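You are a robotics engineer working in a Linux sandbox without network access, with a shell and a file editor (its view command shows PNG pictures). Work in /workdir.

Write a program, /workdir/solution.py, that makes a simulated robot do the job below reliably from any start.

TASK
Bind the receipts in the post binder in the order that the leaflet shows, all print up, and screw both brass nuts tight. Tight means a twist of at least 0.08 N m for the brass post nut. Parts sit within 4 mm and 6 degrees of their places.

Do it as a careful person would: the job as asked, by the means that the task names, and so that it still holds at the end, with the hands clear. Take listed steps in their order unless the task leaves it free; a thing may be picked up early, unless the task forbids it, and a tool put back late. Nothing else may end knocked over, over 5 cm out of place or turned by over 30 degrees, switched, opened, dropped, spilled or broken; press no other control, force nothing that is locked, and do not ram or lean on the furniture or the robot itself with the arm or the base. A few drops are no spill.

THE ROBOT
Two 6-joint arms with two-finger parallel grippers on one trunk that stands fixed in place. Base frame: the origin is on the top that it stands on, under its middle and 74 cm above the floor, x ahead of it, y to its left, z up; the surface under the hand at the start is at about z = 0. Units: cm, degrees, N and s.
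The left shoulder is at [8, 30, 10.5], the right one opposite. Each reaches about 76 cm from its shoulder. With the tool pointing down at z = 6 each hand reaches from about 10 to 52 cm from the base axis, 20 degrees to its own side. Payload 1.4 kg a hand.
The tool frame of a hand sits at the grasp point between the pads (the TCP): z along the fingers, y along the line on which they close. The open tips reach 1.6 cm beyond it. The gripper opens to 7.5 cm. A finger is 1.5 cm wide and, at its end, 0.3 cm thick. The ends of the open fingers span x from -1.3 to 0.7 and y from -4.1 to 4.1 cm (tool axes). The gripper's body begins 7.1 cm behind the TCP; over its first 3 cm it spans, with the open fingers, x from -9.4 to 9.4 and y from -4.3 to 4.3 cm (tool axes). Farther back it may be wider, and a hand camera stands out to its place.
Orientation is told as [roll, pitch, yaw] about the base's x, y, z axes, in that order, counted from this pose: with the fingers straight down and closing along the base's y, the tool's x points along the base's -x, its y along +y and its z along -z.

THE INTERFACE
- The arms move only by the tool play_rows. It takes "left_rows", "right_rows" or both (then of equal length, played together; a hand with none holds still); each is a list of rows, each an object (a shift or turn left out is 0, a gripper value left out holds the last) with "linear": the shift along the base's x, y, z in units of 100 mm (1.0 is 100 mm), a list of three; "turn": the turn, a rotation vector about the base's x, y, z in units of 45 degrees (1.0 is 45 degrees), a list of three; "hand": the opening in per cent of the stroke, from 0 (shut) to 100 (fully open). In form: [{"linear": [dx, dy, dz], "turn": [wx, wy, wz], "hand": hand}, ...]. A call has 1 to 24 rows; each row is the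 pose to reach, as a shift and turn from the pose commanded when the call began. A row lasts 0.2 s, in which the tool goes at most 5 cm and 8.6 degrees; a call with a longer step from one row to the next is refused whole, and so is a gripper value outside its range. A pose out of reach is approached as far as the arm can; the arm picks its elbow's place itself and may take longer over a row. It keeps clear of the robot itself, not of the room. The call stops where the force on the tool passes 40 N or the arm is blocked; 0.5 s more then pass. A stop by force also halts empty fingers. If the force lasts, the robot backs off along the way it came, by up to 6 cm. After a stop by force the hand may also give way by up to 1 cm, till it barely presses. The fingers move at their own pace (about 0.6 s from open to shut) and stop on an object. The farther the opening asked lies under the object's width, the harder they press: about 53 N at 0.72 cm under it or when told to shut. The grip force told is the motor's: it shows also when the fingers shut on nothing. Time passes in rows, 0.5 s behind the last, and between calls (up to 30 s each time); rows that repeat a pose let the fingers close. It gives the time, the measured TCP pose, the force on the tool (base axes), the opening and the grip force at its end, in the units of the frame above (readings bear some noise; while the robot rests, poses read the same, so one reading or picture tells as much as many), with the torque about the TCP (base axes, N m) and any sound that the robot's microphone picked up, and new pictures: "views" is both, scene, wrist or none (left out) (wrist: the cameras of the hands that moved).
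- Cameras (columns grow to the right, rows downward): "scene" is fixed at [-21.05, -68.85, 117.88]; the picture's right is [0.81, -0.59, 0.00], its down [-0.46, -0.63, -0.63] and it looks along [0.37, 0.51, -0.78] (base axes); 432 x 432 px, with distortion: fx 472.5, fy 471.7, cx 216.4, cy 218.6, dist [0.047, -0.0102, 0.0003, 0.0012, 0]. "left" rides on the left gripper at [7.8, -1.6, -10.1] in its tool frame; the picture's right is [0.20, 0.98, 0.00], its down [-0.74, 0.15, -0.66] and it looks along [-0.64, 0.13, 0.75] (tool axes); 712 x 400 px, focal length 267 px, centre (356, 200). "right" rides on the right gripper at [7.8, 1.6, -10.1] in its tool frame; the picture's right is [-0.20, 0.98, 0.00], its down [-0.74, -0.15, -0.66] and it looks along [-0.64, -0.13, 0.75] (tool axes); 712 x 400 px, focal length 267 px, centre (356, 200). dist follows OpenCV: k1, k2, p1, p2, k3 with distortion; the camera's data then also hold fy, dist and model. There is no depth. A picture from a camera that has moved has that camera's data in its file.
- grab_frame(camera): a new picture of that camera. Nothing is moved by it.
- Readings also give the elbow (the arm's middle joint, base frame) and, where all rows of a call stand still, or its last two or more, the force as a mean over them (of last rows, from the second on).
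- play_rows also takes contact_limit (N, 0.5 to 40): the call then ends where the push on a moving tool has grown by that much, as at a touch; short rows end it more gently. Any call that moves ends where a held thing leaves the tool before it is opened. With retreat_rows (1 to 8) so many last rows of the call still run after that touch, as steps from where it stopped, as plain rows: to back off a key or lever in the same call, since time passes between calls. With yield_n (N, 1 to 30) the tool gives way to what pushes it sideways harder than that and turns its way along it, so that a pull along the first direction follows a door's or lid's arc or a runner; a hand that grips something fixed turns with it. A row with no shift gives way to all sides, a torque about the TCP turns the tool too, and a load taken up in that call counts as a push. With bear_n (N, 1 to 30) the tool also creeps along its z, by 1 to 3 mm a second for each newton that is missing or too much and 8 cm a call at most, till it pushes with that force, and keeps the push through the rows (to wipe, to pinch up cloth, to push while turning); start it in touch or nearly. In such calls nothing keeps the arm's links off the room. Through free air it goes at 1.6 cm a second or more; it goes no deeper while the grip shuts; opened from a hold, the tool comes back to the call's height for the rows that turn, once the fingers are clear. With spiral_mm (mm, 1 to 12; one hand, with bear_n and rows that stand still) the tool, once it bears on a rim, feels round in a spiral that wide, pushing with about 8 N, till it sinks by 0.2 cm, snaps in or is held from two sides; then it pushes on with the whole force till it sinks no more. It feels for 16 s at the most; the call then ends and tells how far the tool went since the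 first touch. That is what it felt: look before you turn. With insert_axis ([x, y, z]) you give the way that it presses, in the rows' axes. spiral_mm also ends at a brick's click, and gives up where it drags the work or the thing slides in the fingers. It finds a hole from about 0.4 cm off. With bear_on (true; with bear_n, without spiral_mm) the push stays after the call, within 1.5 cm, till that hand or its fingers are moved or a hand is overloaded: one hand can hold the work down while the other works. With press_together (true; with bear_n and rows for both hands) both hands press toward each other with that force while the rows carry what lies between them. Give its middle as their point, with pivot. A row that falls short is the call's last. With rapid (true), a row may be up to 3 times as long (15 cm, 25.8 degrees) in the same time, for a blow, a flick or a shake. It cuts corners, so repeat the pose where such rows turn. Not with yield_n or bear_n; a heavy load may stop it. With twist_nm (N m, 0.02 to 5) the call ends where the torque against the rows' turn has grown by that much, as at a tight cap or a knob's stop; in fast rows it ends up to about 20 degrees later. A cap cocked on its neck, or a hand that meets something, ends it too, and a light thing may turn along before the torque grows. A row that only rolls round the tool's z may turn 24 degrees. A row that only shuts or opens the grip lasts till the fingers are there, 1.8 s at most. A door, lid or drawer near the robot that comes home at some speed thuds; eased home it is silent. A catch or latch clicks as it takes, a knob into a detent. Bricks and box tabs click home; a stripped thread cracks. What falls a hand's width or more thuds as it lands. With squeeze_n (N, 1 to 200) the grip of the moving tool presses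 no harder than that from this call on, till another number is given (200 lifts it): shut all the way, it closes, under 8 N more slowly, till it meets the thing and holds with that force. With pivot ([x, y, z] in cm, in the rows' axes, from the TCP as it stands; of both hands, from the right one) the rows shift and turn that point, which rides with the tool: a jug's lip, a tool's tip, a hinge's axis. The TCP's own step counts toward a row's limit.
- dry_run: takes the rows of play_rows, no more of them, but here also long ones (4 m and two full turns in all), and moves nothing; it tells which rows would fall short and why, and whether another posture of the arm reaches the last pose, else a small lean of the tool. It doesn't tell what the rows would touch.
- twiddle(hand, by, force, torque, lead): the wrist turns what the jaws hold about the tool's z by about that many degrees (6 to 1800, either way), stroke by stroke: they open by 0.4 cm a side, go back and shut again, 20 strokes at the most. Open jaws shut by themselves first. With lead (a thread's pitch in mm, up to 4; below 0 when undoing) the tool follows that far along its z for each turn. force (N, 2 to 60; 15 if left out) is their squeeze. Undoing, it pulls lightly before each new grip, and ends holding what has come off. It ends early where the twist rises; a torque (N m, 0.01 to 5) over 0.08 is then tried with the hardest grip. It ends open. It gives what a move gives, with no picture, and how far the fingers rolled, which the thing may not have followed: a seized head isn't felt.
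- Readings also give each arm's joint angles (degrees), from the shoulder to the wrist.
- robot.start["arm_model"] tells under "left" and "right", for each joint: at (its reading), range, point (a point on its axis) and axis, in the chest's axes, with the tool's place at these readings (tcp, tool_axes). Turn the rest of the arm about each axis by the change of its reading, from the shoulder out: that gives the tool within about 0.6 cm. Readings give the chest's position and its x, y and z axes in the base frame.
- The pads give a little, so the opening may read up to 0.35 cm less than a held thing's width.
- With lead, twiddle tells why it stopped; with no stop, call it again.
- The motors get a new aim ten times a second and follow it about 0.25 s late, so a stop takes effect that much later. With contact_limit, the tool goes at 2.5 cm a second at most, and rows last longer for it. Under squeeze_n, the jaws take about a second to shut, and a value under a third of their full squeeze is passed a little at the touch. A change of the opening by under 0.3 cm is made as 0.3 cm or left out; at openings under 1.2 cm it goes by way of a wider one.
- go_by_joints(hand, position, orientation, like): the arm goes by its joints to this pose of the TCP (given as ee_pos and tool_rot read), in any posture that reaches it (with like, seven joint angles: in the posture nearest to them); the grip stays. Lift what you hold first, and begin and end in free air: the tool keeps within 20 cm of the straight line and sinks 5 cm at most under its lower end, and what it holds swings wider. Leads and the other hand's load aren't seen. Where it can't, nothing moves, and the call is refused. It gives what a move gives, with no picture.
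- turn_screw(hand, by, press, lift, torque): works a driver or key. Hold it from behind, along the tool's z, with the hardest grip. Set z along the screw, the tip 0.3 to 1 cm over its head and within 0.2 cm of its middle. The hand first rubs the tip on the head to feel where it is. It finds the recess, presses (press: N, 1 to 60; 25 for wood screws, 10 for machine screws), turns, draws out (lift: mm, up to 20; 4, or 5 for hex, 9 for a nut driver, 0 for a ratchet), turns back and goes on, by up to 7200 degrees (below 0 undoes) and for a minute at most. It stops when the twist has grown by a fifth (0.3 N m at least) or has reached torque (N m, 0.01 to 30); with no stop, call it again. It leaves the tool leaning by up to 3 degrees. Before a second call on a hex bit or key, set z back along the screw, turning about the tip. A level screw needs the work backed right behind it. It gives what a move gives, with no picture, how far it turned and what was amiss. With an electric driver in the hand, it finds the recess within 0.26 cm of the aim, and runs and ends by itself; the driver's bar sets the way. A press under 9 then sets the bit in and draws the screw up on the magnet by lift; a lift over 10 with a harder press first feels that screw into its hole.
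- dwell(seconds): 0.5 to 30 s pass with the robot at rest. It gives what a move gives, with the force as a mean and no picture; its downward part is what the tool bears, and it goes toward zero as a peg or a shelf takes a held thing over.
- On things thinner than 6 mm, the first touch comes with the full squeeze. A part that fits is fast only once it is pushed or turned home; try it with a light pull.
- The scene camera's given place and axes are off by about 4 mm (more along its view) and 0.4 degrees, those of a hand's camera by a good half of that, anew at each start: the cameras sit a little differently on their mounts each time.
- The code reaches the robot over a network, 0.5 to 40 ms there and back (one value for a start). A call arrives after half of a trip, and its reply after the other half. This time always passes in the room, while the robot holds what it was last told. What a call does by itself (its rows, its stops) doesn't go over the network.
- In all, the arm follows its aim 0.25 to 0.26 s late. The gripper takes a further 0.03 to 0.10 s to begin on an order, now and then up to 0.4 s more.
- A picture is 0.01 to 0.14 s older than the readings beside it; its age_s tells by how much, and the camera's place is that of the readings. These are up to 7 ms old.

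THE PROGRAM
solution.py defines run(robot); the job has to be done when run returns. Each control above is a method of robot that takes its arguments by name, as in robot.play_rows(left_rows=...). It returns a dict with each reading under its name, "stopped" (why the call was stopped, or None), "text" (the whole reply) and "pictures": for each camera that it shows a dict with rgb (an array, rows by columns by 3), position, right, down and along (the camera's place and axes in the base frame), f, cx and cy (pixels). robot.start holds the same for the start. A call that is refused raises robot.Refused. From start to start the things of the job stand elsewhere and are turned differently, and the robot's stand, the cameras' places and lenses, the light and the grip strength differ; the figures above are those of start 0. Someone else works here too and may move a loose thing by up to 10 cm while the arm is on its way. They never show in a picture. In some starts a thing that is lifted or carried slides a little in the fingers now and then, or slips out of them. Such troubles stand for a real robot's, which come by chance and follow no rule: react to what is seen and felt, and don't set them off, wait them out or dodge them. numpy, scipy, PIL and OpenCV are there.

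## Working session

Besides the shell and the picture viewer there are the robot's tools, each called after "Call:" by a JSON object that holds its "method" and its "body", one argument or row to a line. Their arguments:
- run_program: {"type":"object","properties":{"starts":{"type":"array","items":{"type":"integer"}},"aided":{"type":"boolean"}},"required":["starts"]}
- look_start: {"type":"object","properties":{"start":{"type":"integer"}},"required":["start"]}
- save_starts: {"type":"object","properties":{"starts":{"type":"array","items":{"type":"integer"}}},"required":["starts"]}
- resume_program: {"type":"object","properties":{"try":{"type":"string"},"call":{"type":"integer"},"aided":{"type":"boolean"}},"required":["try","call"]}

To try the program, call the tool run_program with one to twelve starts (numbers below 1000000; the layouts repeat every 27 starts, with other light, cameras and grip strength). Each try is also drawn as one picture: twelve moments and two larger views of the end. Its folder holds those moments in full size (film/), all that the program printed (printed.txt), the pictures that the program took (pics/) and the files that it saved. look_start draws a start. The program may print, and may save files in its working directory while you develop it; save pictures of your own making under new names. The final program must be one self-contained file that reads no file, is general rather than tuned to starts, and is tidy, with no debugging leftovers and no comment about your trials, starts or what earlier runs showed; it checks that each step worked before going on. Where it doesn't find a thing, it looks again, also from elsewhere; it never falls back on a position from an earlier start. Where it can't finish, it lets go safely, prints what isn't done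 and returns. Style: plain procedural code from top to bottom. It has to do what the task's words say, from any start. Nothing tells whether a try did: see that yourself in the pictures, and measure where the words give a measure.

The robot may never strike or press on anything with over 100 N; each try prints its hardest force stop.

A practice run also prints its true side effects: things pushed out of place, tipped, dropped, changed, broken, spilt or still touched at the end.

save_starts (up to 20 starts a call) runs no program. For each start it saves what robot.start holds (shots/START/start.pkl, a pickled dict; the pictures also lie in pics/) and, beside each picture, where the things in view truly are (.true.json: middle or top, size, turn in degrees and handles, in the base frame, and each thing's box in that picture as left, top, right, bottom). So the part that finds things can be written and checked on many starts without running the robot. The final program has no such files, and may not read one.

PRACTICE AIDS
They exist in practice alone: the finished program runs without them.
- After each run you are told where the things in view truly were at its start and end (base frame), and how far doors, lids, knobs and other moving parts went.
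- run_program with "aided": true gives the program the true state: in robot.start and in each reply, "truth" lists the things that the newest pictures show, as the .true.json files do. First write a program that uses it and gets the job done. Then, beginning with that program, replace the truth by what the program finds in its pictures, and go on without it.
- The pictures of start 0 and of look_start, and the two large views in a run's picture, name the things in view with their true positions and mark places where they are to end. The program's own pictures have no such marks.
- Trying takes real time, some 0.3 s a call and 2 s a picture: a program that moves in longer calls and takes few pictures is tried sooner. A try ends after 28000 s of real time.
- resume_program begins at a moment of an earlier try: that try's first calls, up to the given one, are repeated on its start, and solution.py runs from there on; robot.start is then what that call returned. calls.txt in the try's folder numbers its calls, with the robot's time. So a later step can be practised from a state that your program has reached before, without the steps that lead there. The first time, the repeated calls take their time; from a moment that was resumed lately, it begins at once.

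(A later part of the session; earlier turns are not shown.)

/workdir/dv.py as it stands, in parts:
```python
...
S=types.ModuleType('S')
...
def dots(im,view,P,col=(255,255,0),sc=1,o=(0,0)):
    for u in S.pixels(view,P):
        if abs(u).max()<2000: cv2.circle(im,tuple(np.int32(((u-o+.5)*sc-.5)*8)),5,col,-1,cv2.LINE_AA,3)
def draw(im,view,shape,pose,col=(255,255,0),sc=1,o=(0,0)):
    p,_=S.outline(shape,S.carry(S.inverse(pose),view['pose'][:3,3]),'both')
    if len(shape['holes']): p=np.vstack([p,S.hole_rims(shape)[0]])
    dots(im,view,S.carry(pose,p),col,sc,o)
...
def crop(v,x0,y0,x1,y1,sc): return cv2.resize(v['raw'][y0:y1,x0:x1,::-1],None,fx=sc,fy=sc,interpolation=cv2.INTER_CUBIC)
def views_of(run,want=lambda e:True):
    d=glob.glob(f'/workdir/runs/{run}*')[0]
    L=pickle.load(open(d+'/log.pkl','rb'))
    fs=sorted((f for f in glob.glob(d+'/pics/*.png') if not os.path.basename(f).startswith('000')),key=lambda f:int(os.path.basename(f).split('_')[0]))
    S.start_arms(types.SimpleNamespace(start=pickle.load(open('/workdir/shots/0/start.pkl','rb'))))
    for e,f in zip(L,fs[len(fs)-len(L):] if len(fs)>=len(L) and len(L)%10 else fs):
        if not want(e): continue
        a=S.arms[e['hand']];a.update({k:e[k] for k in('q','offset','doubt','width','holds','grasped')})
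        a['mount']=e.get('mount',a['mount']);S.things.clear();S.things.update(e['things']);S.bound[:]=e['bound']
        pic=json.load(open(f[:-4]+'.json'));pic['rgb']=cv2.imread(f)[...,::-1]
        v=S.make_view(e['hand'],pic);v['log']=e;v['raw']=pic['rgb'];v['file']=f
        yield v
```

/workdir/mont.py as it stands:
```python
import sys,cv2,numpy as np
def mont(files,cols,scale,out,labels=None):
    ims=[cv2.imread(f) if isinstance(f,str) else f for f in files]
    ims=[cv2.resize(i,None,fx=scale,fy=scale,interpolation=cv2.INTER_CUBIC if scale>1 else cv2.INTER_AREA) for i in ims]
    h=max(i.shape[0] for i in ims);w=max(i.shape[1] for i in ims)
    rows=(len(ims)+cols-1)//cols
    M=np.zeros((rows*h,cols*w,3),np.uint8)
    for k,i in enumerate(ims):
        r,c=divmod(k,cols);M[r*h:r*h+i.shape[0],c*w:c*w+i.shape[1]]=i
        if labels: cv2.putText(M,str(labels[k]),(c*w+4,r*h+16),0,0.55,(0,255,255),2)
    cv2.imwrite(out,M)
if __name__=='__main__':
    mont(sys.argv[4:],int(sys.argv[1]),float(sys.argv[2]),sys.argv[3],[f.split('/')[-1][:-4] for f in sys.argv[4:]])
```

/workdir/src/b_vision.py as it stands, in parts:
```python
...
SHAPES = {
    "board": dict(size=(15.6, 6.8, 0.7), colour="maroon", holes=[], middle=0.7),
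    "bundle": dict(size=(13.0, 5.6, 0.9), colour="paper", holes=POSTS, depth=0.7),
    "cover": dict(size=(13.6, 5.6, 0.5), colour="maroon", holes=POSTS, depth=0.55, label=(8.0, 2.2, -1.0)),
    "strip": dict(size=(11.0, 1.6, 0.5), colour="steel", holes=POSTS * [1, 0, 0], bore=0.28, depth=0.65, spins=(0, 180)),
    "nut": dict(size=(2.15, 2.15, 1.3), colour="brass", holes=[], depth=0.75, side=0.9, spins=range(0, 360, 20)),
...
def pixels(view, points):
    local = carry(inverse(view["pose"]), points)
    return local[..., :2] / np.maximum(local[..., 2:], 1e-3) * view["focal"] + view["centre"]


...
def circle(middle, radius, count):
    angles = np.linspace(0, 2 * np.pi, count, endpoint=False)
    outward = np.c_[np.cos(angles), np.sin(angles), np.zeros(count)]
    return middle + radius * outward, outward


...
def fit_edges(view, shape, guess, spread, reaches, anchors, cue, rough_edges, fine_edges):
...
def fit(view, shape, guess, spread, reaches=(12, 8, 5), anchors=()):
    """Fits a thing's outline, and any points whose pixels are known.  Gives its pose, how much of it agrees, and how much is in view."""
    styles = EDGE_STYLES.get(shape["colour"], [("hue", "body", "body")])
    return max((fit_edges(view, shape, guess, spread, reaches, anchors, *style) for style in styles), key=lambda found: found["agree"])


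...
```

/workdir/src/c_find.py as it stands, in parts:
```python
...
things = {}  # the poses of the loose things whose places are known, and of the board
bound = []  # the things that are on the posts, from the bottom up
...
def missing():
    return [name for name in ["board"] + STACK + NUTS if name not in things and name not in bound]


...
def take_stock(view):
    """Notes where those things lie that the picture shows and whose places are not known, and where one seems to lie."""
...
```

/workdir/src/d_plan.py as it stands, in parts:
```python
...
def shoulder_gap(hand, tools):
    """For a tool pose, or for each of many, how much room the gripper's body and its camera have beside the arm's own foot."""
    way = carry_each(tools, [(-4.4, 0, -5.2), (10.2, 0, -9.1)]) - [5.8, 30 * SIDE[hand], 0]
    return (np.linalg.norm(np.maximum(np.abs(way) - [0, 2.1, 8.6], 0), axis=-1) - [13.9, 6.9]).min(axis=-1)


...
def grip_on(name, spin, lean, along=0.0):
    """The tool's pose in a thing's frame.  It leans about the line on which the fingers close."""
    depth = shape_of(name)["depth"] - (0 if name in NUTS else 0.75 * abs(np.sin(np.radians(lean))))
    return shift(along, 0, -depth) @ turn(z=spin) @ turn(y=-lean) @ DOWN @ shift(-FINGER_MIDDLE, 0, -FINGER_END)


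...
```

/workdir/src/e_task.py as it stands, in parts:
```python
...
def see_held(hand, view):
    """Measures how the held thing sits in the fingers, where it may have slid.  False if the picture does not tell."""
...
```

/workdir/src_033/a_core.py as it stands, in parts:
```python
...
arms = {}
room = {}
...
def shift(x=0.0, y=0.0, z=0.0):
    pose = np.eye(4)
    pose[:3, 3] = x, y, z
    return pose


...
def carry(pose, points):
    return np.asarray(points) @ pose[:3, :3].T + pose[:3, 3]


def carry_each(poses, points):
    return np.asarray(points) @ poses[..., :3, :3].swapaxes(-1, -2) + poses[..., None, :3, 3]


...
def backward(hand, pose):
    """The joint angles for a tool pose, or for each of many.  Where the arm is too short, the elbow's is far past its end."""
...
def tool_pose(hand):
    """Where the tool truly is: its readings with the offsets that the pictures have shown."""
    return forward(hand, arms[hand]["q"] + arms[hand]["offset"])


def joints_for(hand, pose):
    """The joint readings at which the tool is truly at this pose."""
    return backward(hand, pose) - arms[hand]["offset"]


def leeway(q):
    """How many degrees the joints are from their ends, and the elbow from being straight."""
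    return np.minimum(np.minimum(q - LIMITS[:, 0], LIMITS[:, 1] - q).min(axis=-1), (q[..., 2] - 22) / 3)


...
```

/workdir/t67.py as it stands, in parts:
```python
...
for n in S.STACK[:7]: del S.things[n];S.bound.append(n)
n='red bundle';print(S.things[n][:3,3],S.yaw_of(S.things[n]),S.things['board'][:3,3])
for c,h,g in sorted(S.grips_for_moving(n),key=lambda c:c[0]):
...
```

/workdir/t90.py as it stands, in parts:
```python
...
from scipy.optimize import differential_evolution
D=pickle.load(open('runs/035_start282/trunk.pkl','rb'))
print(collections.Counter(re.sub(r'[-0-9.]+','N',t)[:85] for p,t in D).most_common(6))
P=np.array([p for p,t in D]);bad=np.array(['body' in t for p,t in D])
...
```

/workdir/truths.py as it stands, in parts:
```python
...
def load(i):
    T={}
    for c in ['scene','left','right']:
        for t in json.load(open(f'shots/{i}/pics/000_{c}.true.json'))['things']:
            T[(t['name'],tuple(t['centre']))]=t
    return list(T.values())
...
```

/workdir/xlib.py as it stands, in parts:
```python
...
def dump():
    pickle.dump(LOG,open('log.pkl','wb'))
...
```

View /workdir/v/a.png

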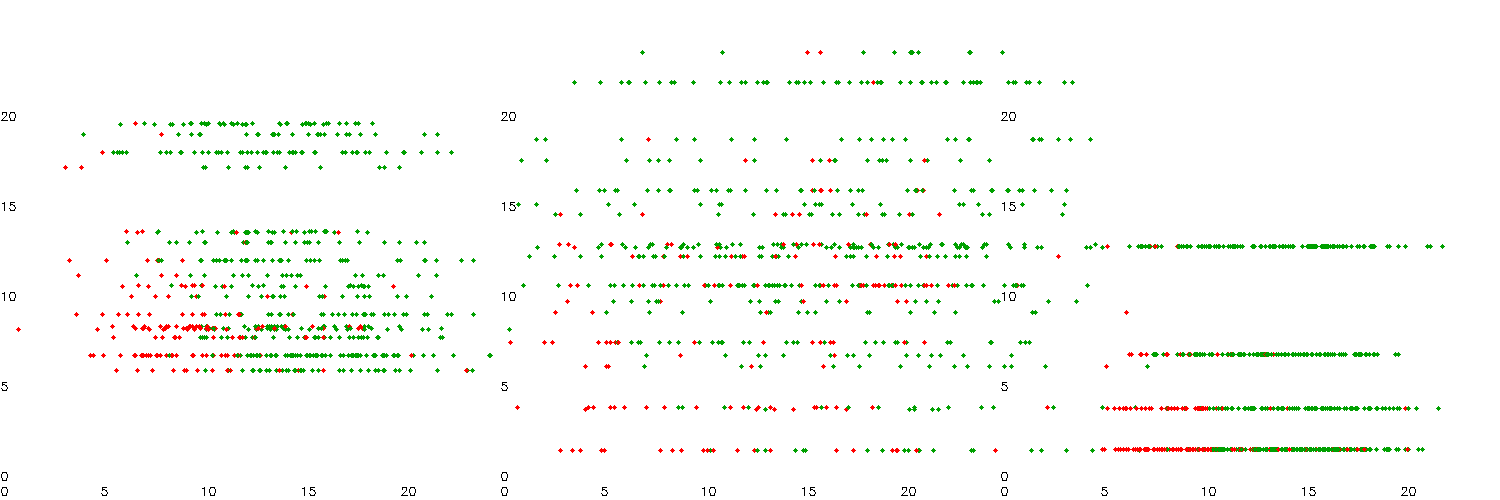

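```bash
cd /workdir && cat > t91.py <<'E'
from dv import *
import re,collections
from scipy.optimize import differential_evolution
D=pickle.load(open('runs/035_start282/trunk.pkl','rb'))
print(collections.Counter(re.sub(r'[-0-9.]+','N',t)[110:190] for p,t in D).most_common(6))
P=np.array([p for p,t in D]);bad=np.array(['body' in t for p,t in D])
for p,t in D:
    if 'body' in t and np.hypot(*p[:2,3])>13.5: print(p[:3,3],S.backward('left',p).round(),'%.1f'%S.shoulder_gap('left',p),t[78:170])
keep=np.hypot(*P[:,:2,3].T)<14.5;P=P[keep];bad=bad[keep]
def fitit(f,b,name):
    r=differential_evolution(lambda v:np.minimum(np.logaddexp(0,np.where(bad,f(v),-f(v))*4),4).sum(),b,seed=0,tol=1e-3,maxiter=150,popsize=12);g=f(r.x)
    print(name,r.x,round(r.fun),bad.sum(),'wrong',((g<0)!=bad).sum(),np.sort(g[bad])[-8:],np.sort(g[~bad])[:8])
def cyl(C,x0,r,top): return np.hypot(np.maximum(np.hypot(C[...,0]-x0,C[...,1])-r,0),np.maximum(C[...,2]-top,0))
FL=np.array([(x,s*y,z) for x,y,z in((-1,4,1.6),(.6,4,1.6),(-3.2,5,-1.8),(.6,5,-1.8),(-5.8,5.6,-4.5),(-9.4,6,-6.2),(.6,6,-6.2)) for s in(-1,1)])
C=S.carry_each(P,np.vstack([FL,S.PALM]))
fitit(lambda v:cyl(C,*v[:3]).min(axis=1)-v[3],[(-3,3),(0,9),(0,10),(0,7)],'points')
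def one(v):
    c=S.carry_each(P,[(v[0],0,v[1]),(10.2,0,-9.1)]);return (cyl(c,v[2],v[3],v[4])-[v[5],v[6]]).min(axis=1)
fitit(one,[(-7,2),(-8,2),(-3,3),(0,8),(0,8),(3,14),(0,8)],'sphere')
E
timeout 500 python t91.py | cut -c1-230
```

```text
[('', 531), (' clear posture reaches the last pose from here; it does with the tool turned by ', 114), (' clear posture reaches the last pose from here)', 51), ('other posture of the arm reaches the last pose)', 4)]
[14.09  2.93  4.  ] [ 83.  -1. 126.  44. 120.  70.] 13.0  short by 0.9 cm and 3.0 degrees; no clear posture reaches the last pose from here; it does 
[13.53  1.97  7.  ] [ 85.  -1. 119.  52. 121.  71.] 14.1  short by 0.5 cm and 2.0 degrees; no clear posture reaches the last pose from here; it does 
[16.08 -6.05  1.7 ] [ 80.  14. 116.  28. 114.  44.] 20.1  short by 2.0 cm and 3.0 degrees; no clear posture reaches the last pose from here; it does 
[14.87  0.17  1.7 ] [ 74.  11. 116.  48. 105.  71.] 16.4  short by 0.7 cm and 2.0 degrees; no clear posture reaches the last pose from here; it does 
[ 5.98 12.76  4.  ] [105.  -4. 131.  61.  96. -37.] 4.9  short by 1.9 cm and 9.0 degrees; no clear posture reaches the last pose from here; it does 
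[ 8.28 14.39  1.7 ] [ 95. -16. 143.  53.  90. -56.] 1.8  short by 1.5 cm and 8.0 degrees; no clear posture reaches the last pose from here; it does 
[ 9.08 -9.99  4.  ] [86. 26. 92. 48. 96. 23.] 20.3  short by 1.2 cm and 1.0 degrees; no clear posture reaches the last pose from here; it does 
[11.06 14.86  1.7 ] [ 46. -17. 147.  53.  80.  73.] 0.7  short by 0.6 cm and 2.0 degrees; no clear posture reaches the last pose from here; it does 
[15.71  1.93  1.7 ] [ 86.  17. 114.  62. 130. 109.] 13.9  short by 4.0 cm and 20.0 degrees; no clear posture reaches the last pose from here; it does
[15.09 13.52  4.  ] [ 53. -37. 151.  38.  74. -28.] 1.3  short by 2.3 cm and 8.0 degrees; no clear posture reaches the last pose from here; it does 
[14.84 -3.59  1.7 ] [ 81.   8. 123.  26. 113.  42.] 17.0  short by 1.3 cm and 2.0 degrees; no clear posture reaches the last pose from here; it does 
[13.79 15.    1.7 ] [ 87. -16. 146.  52. 100. -77.] 0.7  short by 0.3 cm and 2.0 degrees; no clear posture reaches the last pose from here; it does 
[16.59  3.65  1.7 ] [ 78.   2. 129.  39. 120.  70.] 13.1  short by 0.5 cm and 2.0 degrees; no clear posture reaches the last pose from here; it does 
[ 9.04 15.46  7.  ] [ 62. -45. 146.  58.  65. -48.] 0.7  short by 0.3 cm and 1.0 degrees; no clear posture reaches the last pose from here; it does 
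[ 9.3  15.28  1.7 ] [ 62. -19. 146.  54.  90.  63.] 0.9  short by 1.1 cm and 3.0 degrees; no clear posture reaches the last pose from here; it does 
[14.97  8.87  1.7 ] [ 63. -35. 161.  12.  83.  -8.] 1.1  short by 1.9 cm and 6.0 degrees; no clear posture reaches the last pose from here; it does 
[ 6.54 12.28  1.7 ] [ 78. -37. 157.  35.  70. -35.] 0.8  short by 5.3 cm and 19.0 degrees; no clear posture reaches the last pose from here; it does
[14.38 -1.52  1.7 ] [ 85.  -1. 138.  12. 119.  38.] 14.0  short by 0.6 cm and 2.0 degrees; no clear posture reaches the last pose from here; it does 
[16.04 -8.7   1.7 ] [ 84.  15. 120.  15. 119.  39.] 21.6  short by 2.3 cm and 4.0 degrees; no clear posture reaches the last pose from here; it does 
points [0.07 0.   5.06 5.11] 128 156 wrong 42 [2.76 3.01 3.08 3.15 3.27 4.08 4.44 7.22] [-1.81 -1.67 -1.22 -1.16 -1.15 -0.72 -0.57 -0.47]
sphere [-2.9  -7.1  -1.35  3.69  8.    8.56  2.32] 95 156 wrong 33 [2.28 2.44 3.03 3.08 3.71 4.1  4.12 4.64] [-1.27 -1.23 -0.72 -0.63 -0.36 -0.33 -0.25 -0.16]
```

```bash
cd /workdir && rm -rf src_034 && cp -r src src_034 && cat t8.py | cut -c1-200 && cat > t92.py <<'E'
from dv import *
D=pickle.load(open('runs/035_start282/trunk.pkl','rb'))
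P=np.array([p for p,t in D]);bad=np.array(['body' in t for p,t in D])
Q=S.backward('left',P);keep=(S.shoulder_gap('left',P)>2.5)&(abs(Q[:,4]-90)<20)&(P[:,2,3]<5)
P=P[keep];bad=bad[keep]
im=np.full((500,1000,3),255,np.uint8)
C=S.carry_each(P,[(0,0,0),(-4.4,0,-5.2),(-2.9,0,-7.1)]);r=np.hypot(C[...,0],C[...,1])
for k in(1,2):
  for a,b in zip(r,bad): cv2.circle(im,(int(500*(k-1)+a[0]*25),int(500-a[k]*25)),3,(0,0,255) if b else (0,160,0),-1)
  for t in range(0,20,2): cv2.putText(im,str(t),(500*(k-1)+t*25,495),0,.4,(0,0,0));cv2.putText(im,str(t),(500*(k-1),500-t*25),0,.4,(0,0,0))
cv2.imwrite('v/a.png',im)
a,t,b,ti,rm=pickle.load(open('runs/034_start291/state_311.pkl' if os.path.exists('runs/034_start291/state_311.pkl') else sorted(glob.glob('runs/034_start291/state_3*.pkl'))[1],'rb'))
S.arms.update(a);S.things.update(t);S.bound[:]=b;S.room.update(rm)
print(S.arms['right']['offset'],S.things['board'][:3,3],S.things['red bundle'][:3,3],S.arms['right']['binder'][:3,3])
for along in(-4.8,-5.6):
  for lean in(-20,-15,-10,-5,0,10):
    tool=S.things['red bundle']@S.grip_on('red bundle',180,lean,along)
    print(along,lean,tool[:3,3],S.joints_for('right',tool).round(),'lee %.1f %.1f gap %.1f'%(S.leeway(S.joints_for('right',tool)),S.leeway(S.joints_for('right',S.shift(z=3)@tool)),S.shoulder_gap('right',tool)))
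E
python t92.py
```

```text
from lay import *
def desc(g): 
    z=g[:3,2];return '%s%d%s'%('F' if g[0,0]>0 else 'n',round(np.degrees(np.arcsin(z[0]*-np.sign(g[0,0])))),'' if abs(g[0,3])<1.6 else '@%.0f'%g[0,3])
ims=[]
for i in [int(x) for x in sys.argv[1:]] or range(27):
    yb=load_layout(i);out=[];t0=time.time();nrel=0
    for n in S.STACK+S.NUTS:
        if n not in S.things: continue
        G=S.grips_for_binder(n);s=''
        for _ in range(3):
            c,h,g,seat=S.plan_binding(n,G)
            p=S.plan_relay(n,G) if c>G[0][0]+S.RELAY+9 else (np.inf,)
            if c<=p[0] and c<np.inf: s+=h[0].upper()+desc(g)+('!' if c>60 else '');break
            if p[0]==np.inf: s+='NONE';break
            s+=p[1][0].upper()+desc(p[2])+('!' if p[0]>90 else '')+'>';S.things[n]=p[3];nrel+=1
        out.append(s);del S.things[n];S.bound.append(n)
    print(i,round(yb),' '.join(out),'| %d %.0fs'%(nrel,time.time()-t0))
[ 0.   -0.06  1.29  1.7  -0.74 -1.08] [ 31.57 -21.89   0.73] [ 18.92 -29.25   0.9 ] [ 31.57 -21.89   0.73]
-4.8 -20 [ 23.98 -30.23   2.03] [ -4.  14. 119.  64.  88.   7.] lee 24.5 17.6 gap 6.1
-4.8 -15 [ 23.85 -30.2    1.99] [ -4.   9. 123.  60.  89.   8.] lee 28.2 21.1 gap 4.8
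-4.8 -10 [ 23.71 -30.18   1.94] [ -4.   4. 127.  56.  89.   8.] lee 31.9 24.6 gap 3.5
-4.8 -5 [ 23.57 -30.15   1.88] [ -3.  -1. 131.  52.  90.   9.] lee 35.5 28.0 gap 2.3
-4.8 0 [ 23.43 -30.12   1.8 ] [ -3.  -6. 135.  49.  91.   9.] lee 37.5 31.3 gap 1.1
-4.8 10 [ 23.16 -30.07   1.87] [ -1. -18. 142.  43.  92.  11.] lee 32.9 36.9 gap -0.9
-5.6 -20 [ 24.77 -30.38   2.03] [ -4.  16. 117.  64.  89.   7.] lee 24.0 17.2 gap 6.8
-5.6 -15 [ 24.63 -30.35   1.99] [ -4.  11. 121.  60.  89.   8.] lee 27.9 20.9 gap 5.5
-5.6 -10 [ 24.49 -30.33   1.94] [ -4.   6. 125.  56.  90.   8.] lee 31.7 24.5 gap 4.3
-5.6 -5 [ 24.36 -30.3    1.88] [ -3.   1. 129.  52.  90.   9.] lee 35.5 28.1 gap 3.0
-5.6 0 [ 24.22 -30.27   1.8 ] [ -3.  -5. 133.  49.  91.   9.] lee 37.0 31.6 gap 1.8
-5.6 10 [ 23.95 -30.22   1.87] [ -1. -16. 141.  42.  92.  10.] lee 34.3 37.7 gap -0.2
```

View /workdir/v/a.png

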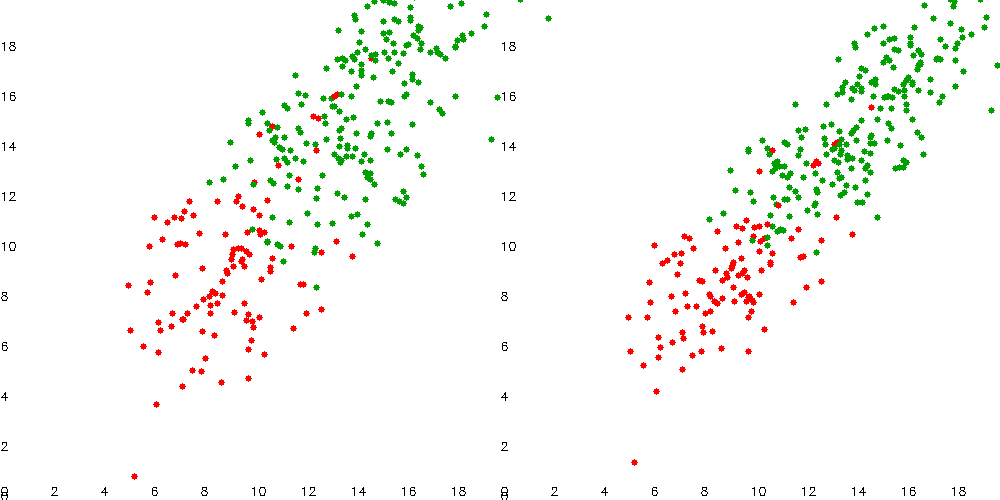

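```bash
cd /workdir && cat > t93.py <<'E'
from dv import *
run=sys.argv[1];ns=[int(x) for x in sys.argv[2].split(',')];ims=[]
V=list(views_of(run,lambda e:e['n'] in ns or False))
L=pickle.load(open(glob.glob(f'runs/{run}*')[0]+'/log.pkl','rb'))
for v in views_of(run,lambda e:e['n'] in ns):
    e=v['log'];nxt=L[[x['n'] for x in L].index(e['n'])+1];h=e['hand'];sc=3
    if e['holds']: c=S.tool_pose(h)@e['grasped']
    else: c=nxt['binder']@S.shift(-4,1.7,7.2)
    u=S.pixels(v,c[None,:3,3])[0].astype(int);x0,y0=np.clip(u[0]-70,0,572),np.clip(u[1]-55,0,290)
    im=crop(v,x0,y0,x0+140,y0+110,sc)
    if e['holds']:
        draw(im,v,S.SHAPES['nut'],c,(0,0,255),sc,(x0,y0));S.room['x']=0
        S.arms[h]['squeeze']=60;S.see_held(h,v);draw(im,v,S.SHAPES['nut'],S.tool_pose(h)@S.arms[h]['grasped'],(255,255,0),sc,(x0,y0));print(S.arms[h]['grasped'][:3,3])
    else: dots(im,v,S.carry(nxt['binder'],S.STUD_MIDDLES),(255,0,255),sc,(x0,y0))
    cv2.putText(im,str(e['n']),(2,12),0,.5,(255,0,0));ims.append(im)
mont(ims,3,1,'v/a.png')
E
python t93.py 034_start292 496,503,505,529,532,537; grep -h "held .* nut" runs/03[134]*/notes.txt | sed 's/.*ag/ag/; s/\[/ /g; s/\]/ /g' | awk '{printf "%.1f %.1f\n",$2,sqrt($6*$6+$7*$7)}' | sort | uniq -c | sort -k3,3n -k2,2n | head -30
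```

```text
[-0.27  0.03  0.85]
[-0.76  0.12  0.72]
      2 0.7 0.0
      4 0.8 0.0
     26 0.9 0.0
     19 1.0 0.0
      5 0.7 0.1
      8 0.8 0.1
     20 0.9 0.1
     28 1.0 0.1
      6 0.8 0.2
      3 0.9 0.2
      6 1.0 0.2
      2 0.7 0.3
      1 0.8 0.3
      2 0.9 0.3
      4 1.0 0.3
      1 0.8 0.5
      1 0.9 0.5
```

View /workdir/v/a.png

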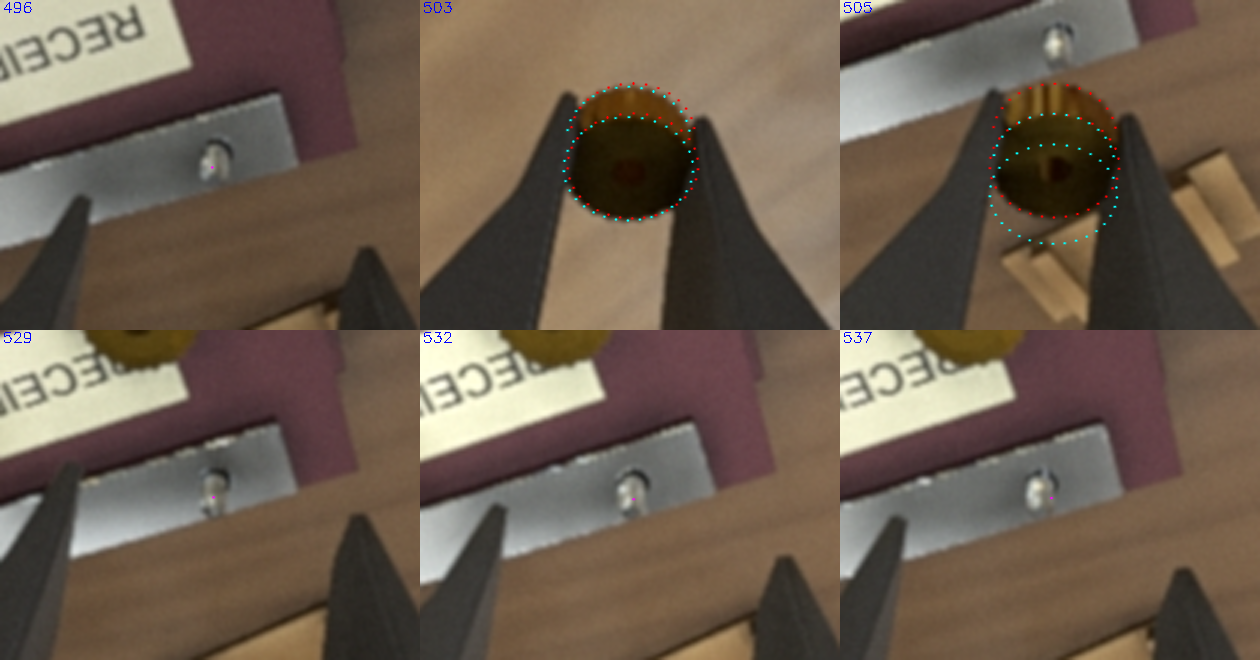

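```bash
cd /workdir && sed -n '/^def likeness/,/^def is_warm/p;/^def outline/,/^def find_rounds/p' src/b_vision.py | cut -c1-200
```

```text
def likeness(view, colour):
    """For each pixel, from 0 to 1, how much more it looks like this colour than like the table."""
    if colour not in view:
        tint, likes = view["hue"] - WOOD, []
        for axis in {**HUES, **METALS}[colour] - WOOD:
            along, across = tint @ axis / (axis @ axis), np.abs(tint @ [axis[1], -axis[0]]) / (axis @ axis)
            likes.append(np.clip(1.3 * along, 0, 1) * np.clip(2 - 2.5 * across / np.maximum(along, 0.6), 0, 1))
        if colour == "paper":
            likes[0] *= np.clip(view["light"] / 0.4 + 0.2, 0, 1)
        glare = np.clip((view["light"] + tint @ [1, -1]) / 0.2 - 0.5, 0, 1)
        view[colour] = np.float32(np.maximum(likes[0], glare * np.max(likes, axis=0)))
    return view[colour]


def cues_for(view, colour):
    """Images in which things of this colour stand out, from 0 to 1: by their hue, and by their brightness if that may hide the hue."""
    by_hue, shine = likeness(view, colour), np.clip(view["glow"] - 0.8, 0, 1)
    if colour in METALS:
        return [by_hue, np.maximum(by_hue, shine) if colour == "brass" else by_hue * shine]
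    return [by_hue, np.clip(2 * view["glow"], 0, 1) * is_warm(view["hue"])] if colour in BLEACHING else [by_hue]


def is_warm(hue):
def outline(shape, eye, edges):
    """Points on a thing's edges, with their outward directions: of its "face", of its whole "body" as seen from eye, or "both"."""
    length, width, height = shape["size"]
    points, outward = circle(np.zeros(3), length / 2, 32) if shape["colour"] == "brass" else rectangle(length, width)
    under_band = (shape["colour"] == "paper") & (np.abs(points[:, 0]) < 1.9)
    at_tab = (outward[:, 0] > 0) & (np.abs(points[:, 1] - shape.get("tab", 99)) < 0.8)
    points, outward = points[~under_band & ~at_tab] + [shape["middle"], 0, 0], outward[~under_band & ~at_tab]
    faces_eye = ((eye - points) * outward).sum(axis=1) > 0
    lower = points - [0, 0, shape.get("side", height)] * faces_eye[:, None]
    parts = [(lower if edges == "body" else points, outward)]
    if edges == "both":
        distinct = np.linalg.norm(np.cross(points - eye, lower - eye), axis=1) > 0.011 * ((points - eye) ** 2).sum(axis=1)
        parts.append((lower[distinct], outward[distinct]))
    if "label" in shape:
        border, inward = rectangle(*shape["label"][:2])
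        parts.append((border + [0, shape["label"][2], 0], -inward))
    return [np.vstack(column) for column in zip(*parts)]


def hole_rims(shape):
    rims = [circle(hole, shape["bore"], 18) for hole in shape["holes"]]
    return np.vstack([rim[0] for rim in rims]), -np.vstack([rim[1] for rim in rims])


def find_edges(view, pose, points, outward, reach, image, signed):
    """Searches across each edge point for the step in the image: where it is, which way is across, and how strong."""
    at = pixels(view, carry(pose, points))
    sideways = np.cross(outward, np.where(np.abs(outward[:, 2:]) < 0.5, [0, 0, 1], [1, 0, 0]))
    tangent = pixels(view, carry(pose, points + 0.02 * sideways)) - at
    across = tangent[:, ::-1] * [1, -1] / (np.linalg.norm(tangent, axis=1, keepdims=True) + 1e-9)
    across *= np.sign(((pixels(view, carry(pose, points + 0.02 * outward)) - at) * across).sum(axis=1, keepdims=True))
    window = 5 if signed else 3
    steps = np.arange(-2 * reach - window, 2 * reach + window + 1) / 2
    lines = at[:, None] + steps[None, :, None] * across[:, None]
    along = across[:, None, ::-1] * [1, -1]
    profile = np.atleast_3d(sum(sample(image, lines + k * along) for k in (-1, 0, 1)) / 3)
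    sums = np.cumsum(np.pad(profile, ((0, 0), (1, 0), (0, 0))), axis=1)
    k = np.arange(window, len(steps) - window)
    fall = (sums[:, k] - sums[:, k - window] - sums[:, k + window + 1] + sums[:, k + 1]) / window
    response = fall[..., 0] if signed else np.linalg.norm(fall, axis=2)
    peak = (response * (1 - 0.4 * (steps[k] / reach) ** 2)).argmax(axis=1)
    rows, inner = np.arange(len(at)), np.clip(peak, 1, len(k) - 2)
    before, strength, after = response[rows, inner - 1], response[rows, inner], response[rows, inner + 1]
    offset = steps[k][inner] + 0.25 * np.clip((before - after) / np.minimum(before - 2 * strength + after, -1e-6), -2, 2)
    seen = sample(view["clear"], at[None])[0] > 0.99
    return at + offset[:, None] * across, across, strength * (peak == inner) * seen, seen


def solve(residuals, step, spread, rounds=3, scale=0.5):
    """Robust least squares in pixels, with a prior of this spread on the unknowns.  Gives them and their covariance."""
    prior = np.diag(1 / np.square(spread))
    for _ in range(rounds):
        value, jacobian = slopes(residuals, step)
        weighted = jacobian.T / (1 + (value / scale) ** 2)
        covariance = np.linalg.inv(weighted @ jacobian + prior)
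        step = step - covariance @ (weighted @ value + prior @ step)
    return step, covariance


def fit_edges(view, shape, guess, spread, reaches, anchors, cue, rough_edges, fine_edges):
    def misses(trial):
        return np.ravel([pixels(view, carry(guess @ nudge(trial), point)) - at for point, at in anchors])

    step = solve(misses, np.zeros(6), spread, scale=20)[0]
    for number, reach in enumerate([*reaches, 3, 2, 2]):
        rough = number < len(reaches)
        pose = guess @ nudge(step)
        points, outward = outline(shape, carry(inverse(pose), view["pose"][:3, 3]), rough_edges if rough else fine_edges)
        if rough:
            image, least = likeness(view, shape["colour"]) if cue == "hue" else view[cue], 0.25
        else:
            image, least = view["rgb"], 7
            if len(shape["holes"]):
                points, outward = (np.vstack(pair) for pair in zip((points, outward), hole_rims(shape)))
        edges, across, strength, seen = find_edges(view, pose, points, outward, reach, image, rough)
        good = strength > least

        def residuals(trial):
            gaps = ((pixels(view, carry(guess @ nudge(trial), points[good])) - edges[good]) * across[good]).sum(axis=1)
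            return np.r_[gaps, np.tile(misses(trial), 6)]

        step, covariance = solve(residuals, step, spread, scale=reach / 4)
    agreeing = (np.abs(residuals(step)[:good.sum()]) < 0.9).sum()
    return dict(pose=guess @ nudge(step), covariance=covariance, agree=agreeing / max(seen.sum(), 1), seen=seen.mean())


def fit(view, shape, guess, spread, reaches=(12, 8, 5), anchors=()):
    """Fits a thing's outline, and any points whose pixels are known.  Gives its pose, how much of it agrees, and how much is in view."""
    styles = EDGE_STYLES.get(shape["colour"], [("hue", "body", "body")])
    return max((fit_edges(view, shape, guess, spread, reaches, anchors, *style) for style in styles), key=lambda found: found["agree"])


def fit_closely(view, shape, guess, spread, slides):
    """A fit that is begun anew at several places along the thing's length, since other edges may lie close to its ends."""
    first = fit(view, shape, guess, spread)
    middle = guess @ levelled(inverse(guess) @ first["pose"], 0)
    fits = [fit(view, shape, start, spread, (4,)) for start in [guess] + [middle @ shift(x=slid) for slid in slides]]
    return max(fits + [first], key=lambda found: found["agree"])


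def find_rounds(view, pose, middles, rings, slack, least=0.3):
```

```bash
cd /workdir && cat > t94.py <<'E'
from dv import *
out=[]
for d in sorted(glob.glob('runs/03[134]*')):
    run=d.split('/')[1]
    try:
      for v in views_of(run,lambda e:e['holds'] in S.NUTS):
        e=v['log'];h=e['hand'];c=S.tool_pose(h)@e['grasped']
        out.append((run,e['n'],e['tag'],h,{k:v[k] for k in v if k not in('log',)},c,S.tool_pose(h)))
    except Exception as e: print(run,repr(e))
print(len(out))
for o in out:
    for k in('hue','light','glow','rgb'): o[4][k]=np.float16(o[4][k])
pickle.dump(out,open('/tmp/heldnuts.pkl','wb'))
E
python t94.py; ls -la /tmp/heldnuts.pkl
```

```text
138
-rw-r--r-- 1 agent agent 825489886 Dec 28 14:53 /tmp/heldnuts.pkl
```

```bash
cd /workdir && cat > t95.py <<'E'
from dv import *
O=pickle.load(open('/tmp/heldnuts.pkl','rb'));sp=[0.3,0.3,0.3,2,2,0.1];sh=S.SHAPES['nut'];ims=[];n_low=0;A=[]
for run,n,tag,h,v,c,tool in O:
    for k in('hue','light','glow','rgb'): v[k]=np.float32(v[k])
    old=[]
    for s in(0,-.3,.3):
        old.append(S.fit(v,sh,c@S.shift(x=s),sp))
        if old[-1]['agree']>.9: break
    o=max(old,key=lambda f:f['agree'])
    new=[S.fit_edges(v,sh,S.shift(*tool[:3,0]*s)@c,sp,(),(),'hue','face','both') for s in(0,-.2,.2,-.4,.4,-.6,.6)]
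    b=max(new,key=lambda f:f['agree']);d=lambda f:tool[:3,:3].T@(f['pose']-c)[:3,3]
    A.append((o['agree'],b['agree']))
    if np.linalg.norm(d(o)-d(b))>.12 or np.linalg.norm(d(o))>.33 or max(o['agree'],b['agree'])<.8:
        print(run[-8:],n,tag[:6],'old %.2f'%o['agree'],d(o),'new %.2f'%b['agree'],d(b),np.array([f['agree'] for f in new]))
        u=S.pixels(v,c[None,:3,3])[0].astype(int);x0,y0=u[0]-45,u[1]-50;sc=2
        im=crop(v,x0,y0,x0+90,y0+90,sc);draw(im,v,sh,o['pose'],(0,0,255),sc,(x0,y0));draw(im,v,sh,b['pose'],(255,255,0),sc,(x0,y0));cv2.putText(im,run[-3:]+' %d'%n,(2,12),0,.5,(255,255,255));ims.append(im)
print(np.percentile(A,[0,5,25,50],axis=0));mont(ims[:28],7,1,'v/a.png')
E
python t95.py | cut -c1-170 | head -45
```

```text
_start57 490 see_he old 0.95 [ 0.4  -0.   -0.14] new 0.95 [ 0.39 -0.   -0.12] [0.3  0.22 0.84 0.27 0.95 0.38 0.3 ]
_start57 492 see_he old 0.85 [ 0.19  0.15 -0.26] new 0.85 [ 0.12  0.13 -0.17] [0.75 0.56 0.85 0.4  0.22 0.55 0.22]
_start57 498 see_he old 0.90 [ 0.14  0.12 -0.19] new 0.85 [ 0.03  0.08 -0.04] [0.85 0.71 0.82 0.48 0.38 0.38 0.52]
_start57 502 see_he old 0.79 [ 0.06  0.06 -0.1 ] new 0.79 [ 0.06  0.06 -0.1 ] [0.79 0.72 0.75 0.5  0.33 0.48 0.33]
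_start57 631 see_he old 0.76 [-0.04 -0.07  0.18] new 0.76 [-0.04 -0.07  0.18] [0.76 0.76 0.71 0.24 0.35 0.18 0.36]
_start60 682 see_he old 0.96 [-0.05  0.27 -0.3 ] new 1.00 [-0.12  0.27 -0.22] [0.12 0.96 0.23 1.   0.15 0.21 0.06]
_start60 895 see_he old 0.91 [0.25 0.13 0.2 ] new 0.82 [0.27 0.12 0.16] [0.29 0.4  0.82 0.31 0.71 0.4  0.73]
_start60 897 see_he old 0.73 [ 0.02  0.06 -0.05] new 0.73 [ 0.02  0.06 -0.05] [0.73 0.68 0.67 0.55 0.36 0.5  0.31]
_start60 908 see_he old 0.86 [-0.24 -0.02  0.28] new 0.80 [-0.07 -0.05  0.07] [0.8  0.71 0.38 0.48 0.52 0.6  0.33]
_start60 914 see_he old 0.86 [-0.22  0.13  0.25] new 0.95 [-0.18  0.15  0.19] [0.74 0.95 0.7  0.35 0.34 0.39 0.46]
_start60 918 see_he old 0.76 [-0.18  0.    0.22] new 0.65 [-0.04 -0.03  0.02] [0.65 0.62 0.6  0.25 0.46 0.4  0.44]
_start60 925 see_he old 0.75 [-0.23 -0.07  0.24] new 0.68 [-0.08 -0.05  0.05] [0.68 0.47 0.4  0.45 0.5  0.39 0.4 ]
_start60 929 see_he old 0.83 [ 0.17 -0.02 -0.21] new 0.89 [-0.17  0.08  0.19] [0.72 0.89 0.78 0.56 0.41 0.33 0.32]
_start60 948 see_he old 0.91 [0.24 0.03 0.32] new 0.90 [0.33 0.03 0.19] [0.4  0.4  0.23 0.47 0.9  0.58 0.7 ]
_start78 461 see_he old 0.96 [-0.12 -0.11  0.37] new 0.96 [-0.12 -0.11  0.37] [0.96 0.24 0.96 0.39 0.24 0.39 0.33]
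_start78 713 see_he old 0.71 [-0.04 -0.03 -0.14] new 0.75 [-0.16 -0.06 -0.02] [0.71 0.67 0.39 0.75 0.12 0.48 0.14]
_start78 715 see_he old 0.71 [ 0.   -0.03 -0.01] new 0.71 [-0.01 -0.03  0.  ] [0.67 0.71 0.48 0.32 0.4  0.36 0.3 ]
_start81 495 see_he old 0.75 [ 0.02 -0.02 -0.04] new 0.75 [ 0.02 -0.02 -0.04] [0.75 0.75 0.38 0.27 0.54 0.13 0.32]
start216 705 pick old 1.00 [ 0.03 -0.07  0.32] new 1.00 [ 0.03 -0.07  0.32] [1.   0.4  1.   0.4  1.   0.35 0.41]
start221 443 pick old 0.92 [-0.26 -0.12  0.3 ] new 0.92 [-0.26 -0.12  0.3 ] [0.92 0.92 0.84 0.3  0.3  0.33 0.37]
start229 617 pick old 0.92 [0.13 0.09 0.06] new 0.96 [ 0.24  0.13 -0.08] [0.92 0.38 0.92 0.39 0.96 0.64 0.21]
start230 631 pick old 1.00 [-0.08 -0.22 -0.32] new 1.00 [-0.1  -0.23 -0.29] [0.17 1.   0.35 0.8  0.09 0.12 0.14]
start240 419 pick old 1.00 [-0.09 -0.01  0.32] new 1.00 [-0.09 -0.01  0.32] [1.   0.   1.   0.41 1.   0.41 0.52]
start285 519 pick old 0.96 [0.03 0.03 0.39] new 0.96 [0.04 0.03 0.37] [0.96 0.5  0.96 0.5  0.96 0.48 0.17]
start285 674 pick old 1.00 [0.18 0.06 0.51] new 1.00 [0.25 0.09 0.4 ] [0.17 0.44 0.35 0.44 1.   0.37 0.95]
start289 671 pick old 0.96 [-0.07  0.3   0.23] new 0.92 [-0.06  0.29  0.22] [0.92 0.2  0.92 0.18 0.23 0.18 0.16]
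start292 505 thread old 0.79 [-0.5   0.08 -0.13] new 0.76 [ 0.01 -0.   -0.01] [0.71 0.76 0.76 0.3  0.41 0.75 0.33]
start296 416 pick old 0.96 [-0.08 -0.04  0.32] new 0.96 [-0.08 -0.04  0.32] [0.96 0.09 0.96 0.45 0.62 0.41 0.59]
[[0.71 0.65]
 [0.76 0.76]
 [0.9  0.9 ]
 [0.95 0.96]]
```

View /workdir/v/a.png

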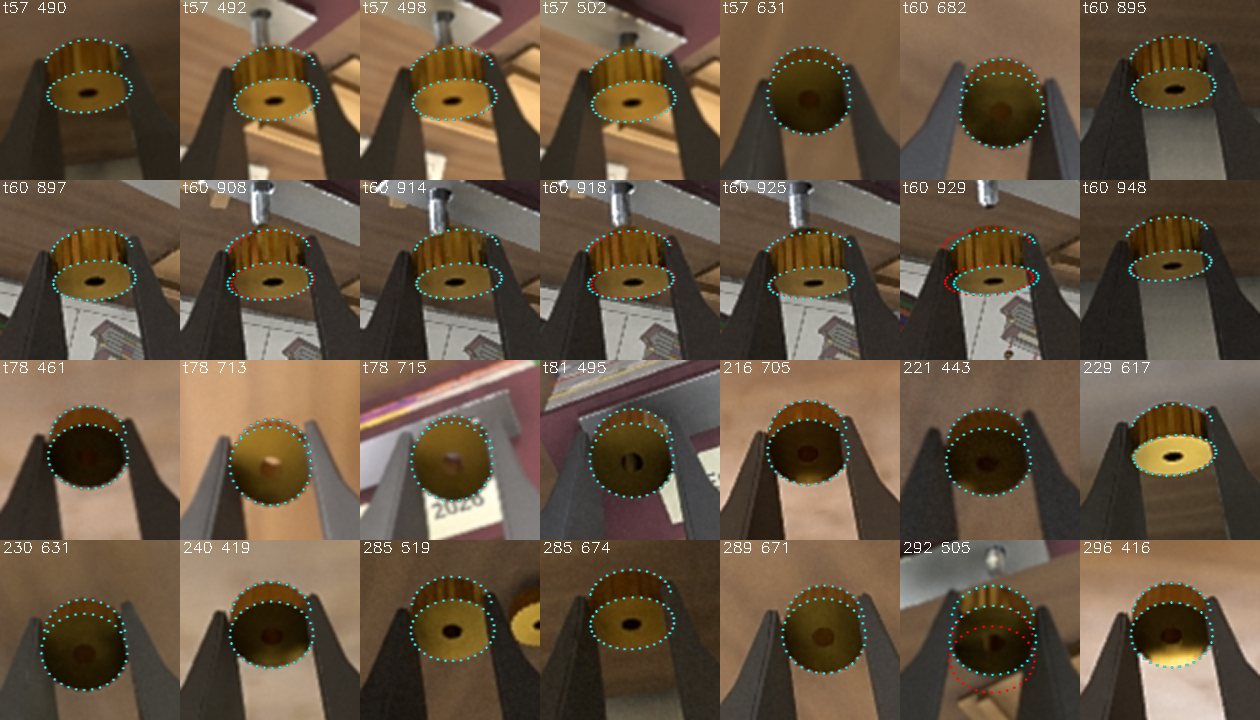

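```bash
cd /workdir && rm /tmp/heldnuts.pkl; grep -n "^WOOD\|^LEAFLET\|^RIGHT_END\|LEFT_END =" src/*.py | cut -c1-200; cat > t96.py <<'E'
from dv import *
S.room.update({"moved": set(), "rests": {}, "clutter": [], "lost at": {}, "hints": [], "failed": [], "vain searches": [],'middle':-22})
for v in views_of('034_start291',lambda e:e['n']<175 and e['tag']=='look_at'):
    P=v['pose'];d=P[:3,:3]@[0,-np.tan(np.radians(19)),1];p=P[:3,3]-d*(P[2,3]-1)/d[2]
    S.room['hints']=[];miss=S.missing();S.take_stock(v)
    print(v['log']['n'],v['log']['hand'][0],p[:2].round(),len(miss),[(k[:6],*map(int,g[:2,3].round())) for k,g in S.room['hints']][:6],[m for m in miss if m not in S.missing()])
E
python t96.py | cut -c1-200
```

```text
src/b_vision.py:8:LEAFLET_FOOT, LEAFLET_HALF = 54.0, 21.0  # the leaflet stands behind the binder and leans away from it
src/b_vision.py:10:RIGHT_END, LEFT_END = -54.0, 50.0  # this job's part of the table, counted from the binder
src/b_vision.py:30:WOOD = np.array([0.23, -0.24])
7 l [31. -0.] 12 [('board', 45, 11), ('bundle', 11, -29)] ['board', 'orange card', 'blue card', 'red bundle']
10 r [ 27. -50.] 8 [('bundle', 53, -44)] ['green bundle', 'first nut']
12 r [ 55. -45.] 6 [('bundle', 46, -46), ('bundle', 42, -53)] []
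14 r [ 18. -22.] 6 [('red ca', 13, -29)] ['green card', 'yellow card', 'strip']
16 r [ 41. -53.] 3 [('bundle', 38, -46), ('bundle', 42, -43)] []
19 l [30.  8.] 3 [] ['second nut']
22 r [ 18. -61.] 2 [('bundle', 17, -67), ('bundle', 19, -56)] []
24 r [ 37. -46.] 2 [('bundle', 41, -59), ('bundle', 17, -59), ('bundle', 21, -54)] []
26 r [45. -8.] 2 [] ['red card']
28 r [ 15. -65.] 1 [('bundle', 42, -60), ('bundle', 13, -60)] []
30 r [ 57. -68.] 1 [] []
32 r [ 30. -23.] 1 [('bundle', 51, -44)] []
34 r [ 40. -43.] 1 [] []
36 r [ 46. -70.] 1 [] []
38 r [15. -9.] 1 [] []
41 r [ 20. -55.] 1 [('bundle', 41, -43), ('bundle', 39, -51), ('bundle', 22, -62)] []
43 r [ 45. -23.] 1 [('bundle', 36, -45), ('bundle', 39, -49)] []
45 r [ 32. -24.] 1 [('bundle', 60, -2), ('bundle', 44, -47)] []
94 l [32. -3.] 1 [('bundle', 10, -30)] []
97 r [ 32. -43.] 1 [('bundle', 17, -60), ('bundle', 42, -59)] []
120 r [ 35. -45.] 1 [('bundle', 17, -61), ('bundle', 42, -59), ('bundle', 18, -55)] []
122 r [ 22. -63.] 1 [('bundle', 13, -60), ('bundle', 19, -56)] []
124 r [ 53. -45.] 1 [('bundle', 41, -53), ('bundle', 36, -58)] []
126 r [ 18. -22.] 1 [] []
128 r [ 36. -59.] 1 [('bundle', 60, -42)] []
130 r [ 62. -43.] 1 [('bundle', 71, -45)] []
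132 r [ 12. -60.] 1 [] []
134 r [ 60. -43.] 1 [('bundle', 43, -54), ('bundle', 43, -59)] []
136 r [ 44. -24.] 1 [] []
138 r [ 58. -69.] 1 [] []
140 r [ 39. -49.] 1 [('bundle', 42, -60)] []
142 r [30. -8.] 1 [] []
144 r [ 17. -54.] 1 [('bundle', 15, -67)] []
146 r [ 30. -23.] 1 [('bundle', 58, -3), ('bundle', 51, -34)] []
148 r [61. -3.] 1 [('bundle', 60, 0), ('bundle', 69, 3), ('bundle', 52, -1)] []
150 r [54. -1.] 1 [('bundle', 59, -1), ('bundle', 54, -15)] []
152 r [ 53. -16.] 1 [] []
155 l [66.  5.] 1 [] []
158 r [ 15. -66.] 1 [('bundle', 41, -60), ('bundle', 13, -60)] []
160 r [ 56. -34.] 1 [('bundle', 69, -48), ('bundle', 40, -54), ('bundle', 43, -58)] []
162 r [ 45. -70.] 1 [] []
165 l [15.  7.] 1 [('bundle', 0, -3)] []
169 r [ 10. -16.] 1 [] []
171 r [ 17. -40.] 1 [('bundle', 11, -39), ('bundle', 18, -31), ('bundle', 22, -26)] []
173 r [ 21. -27.] 1 [('bundle', 17, -29)] []
```

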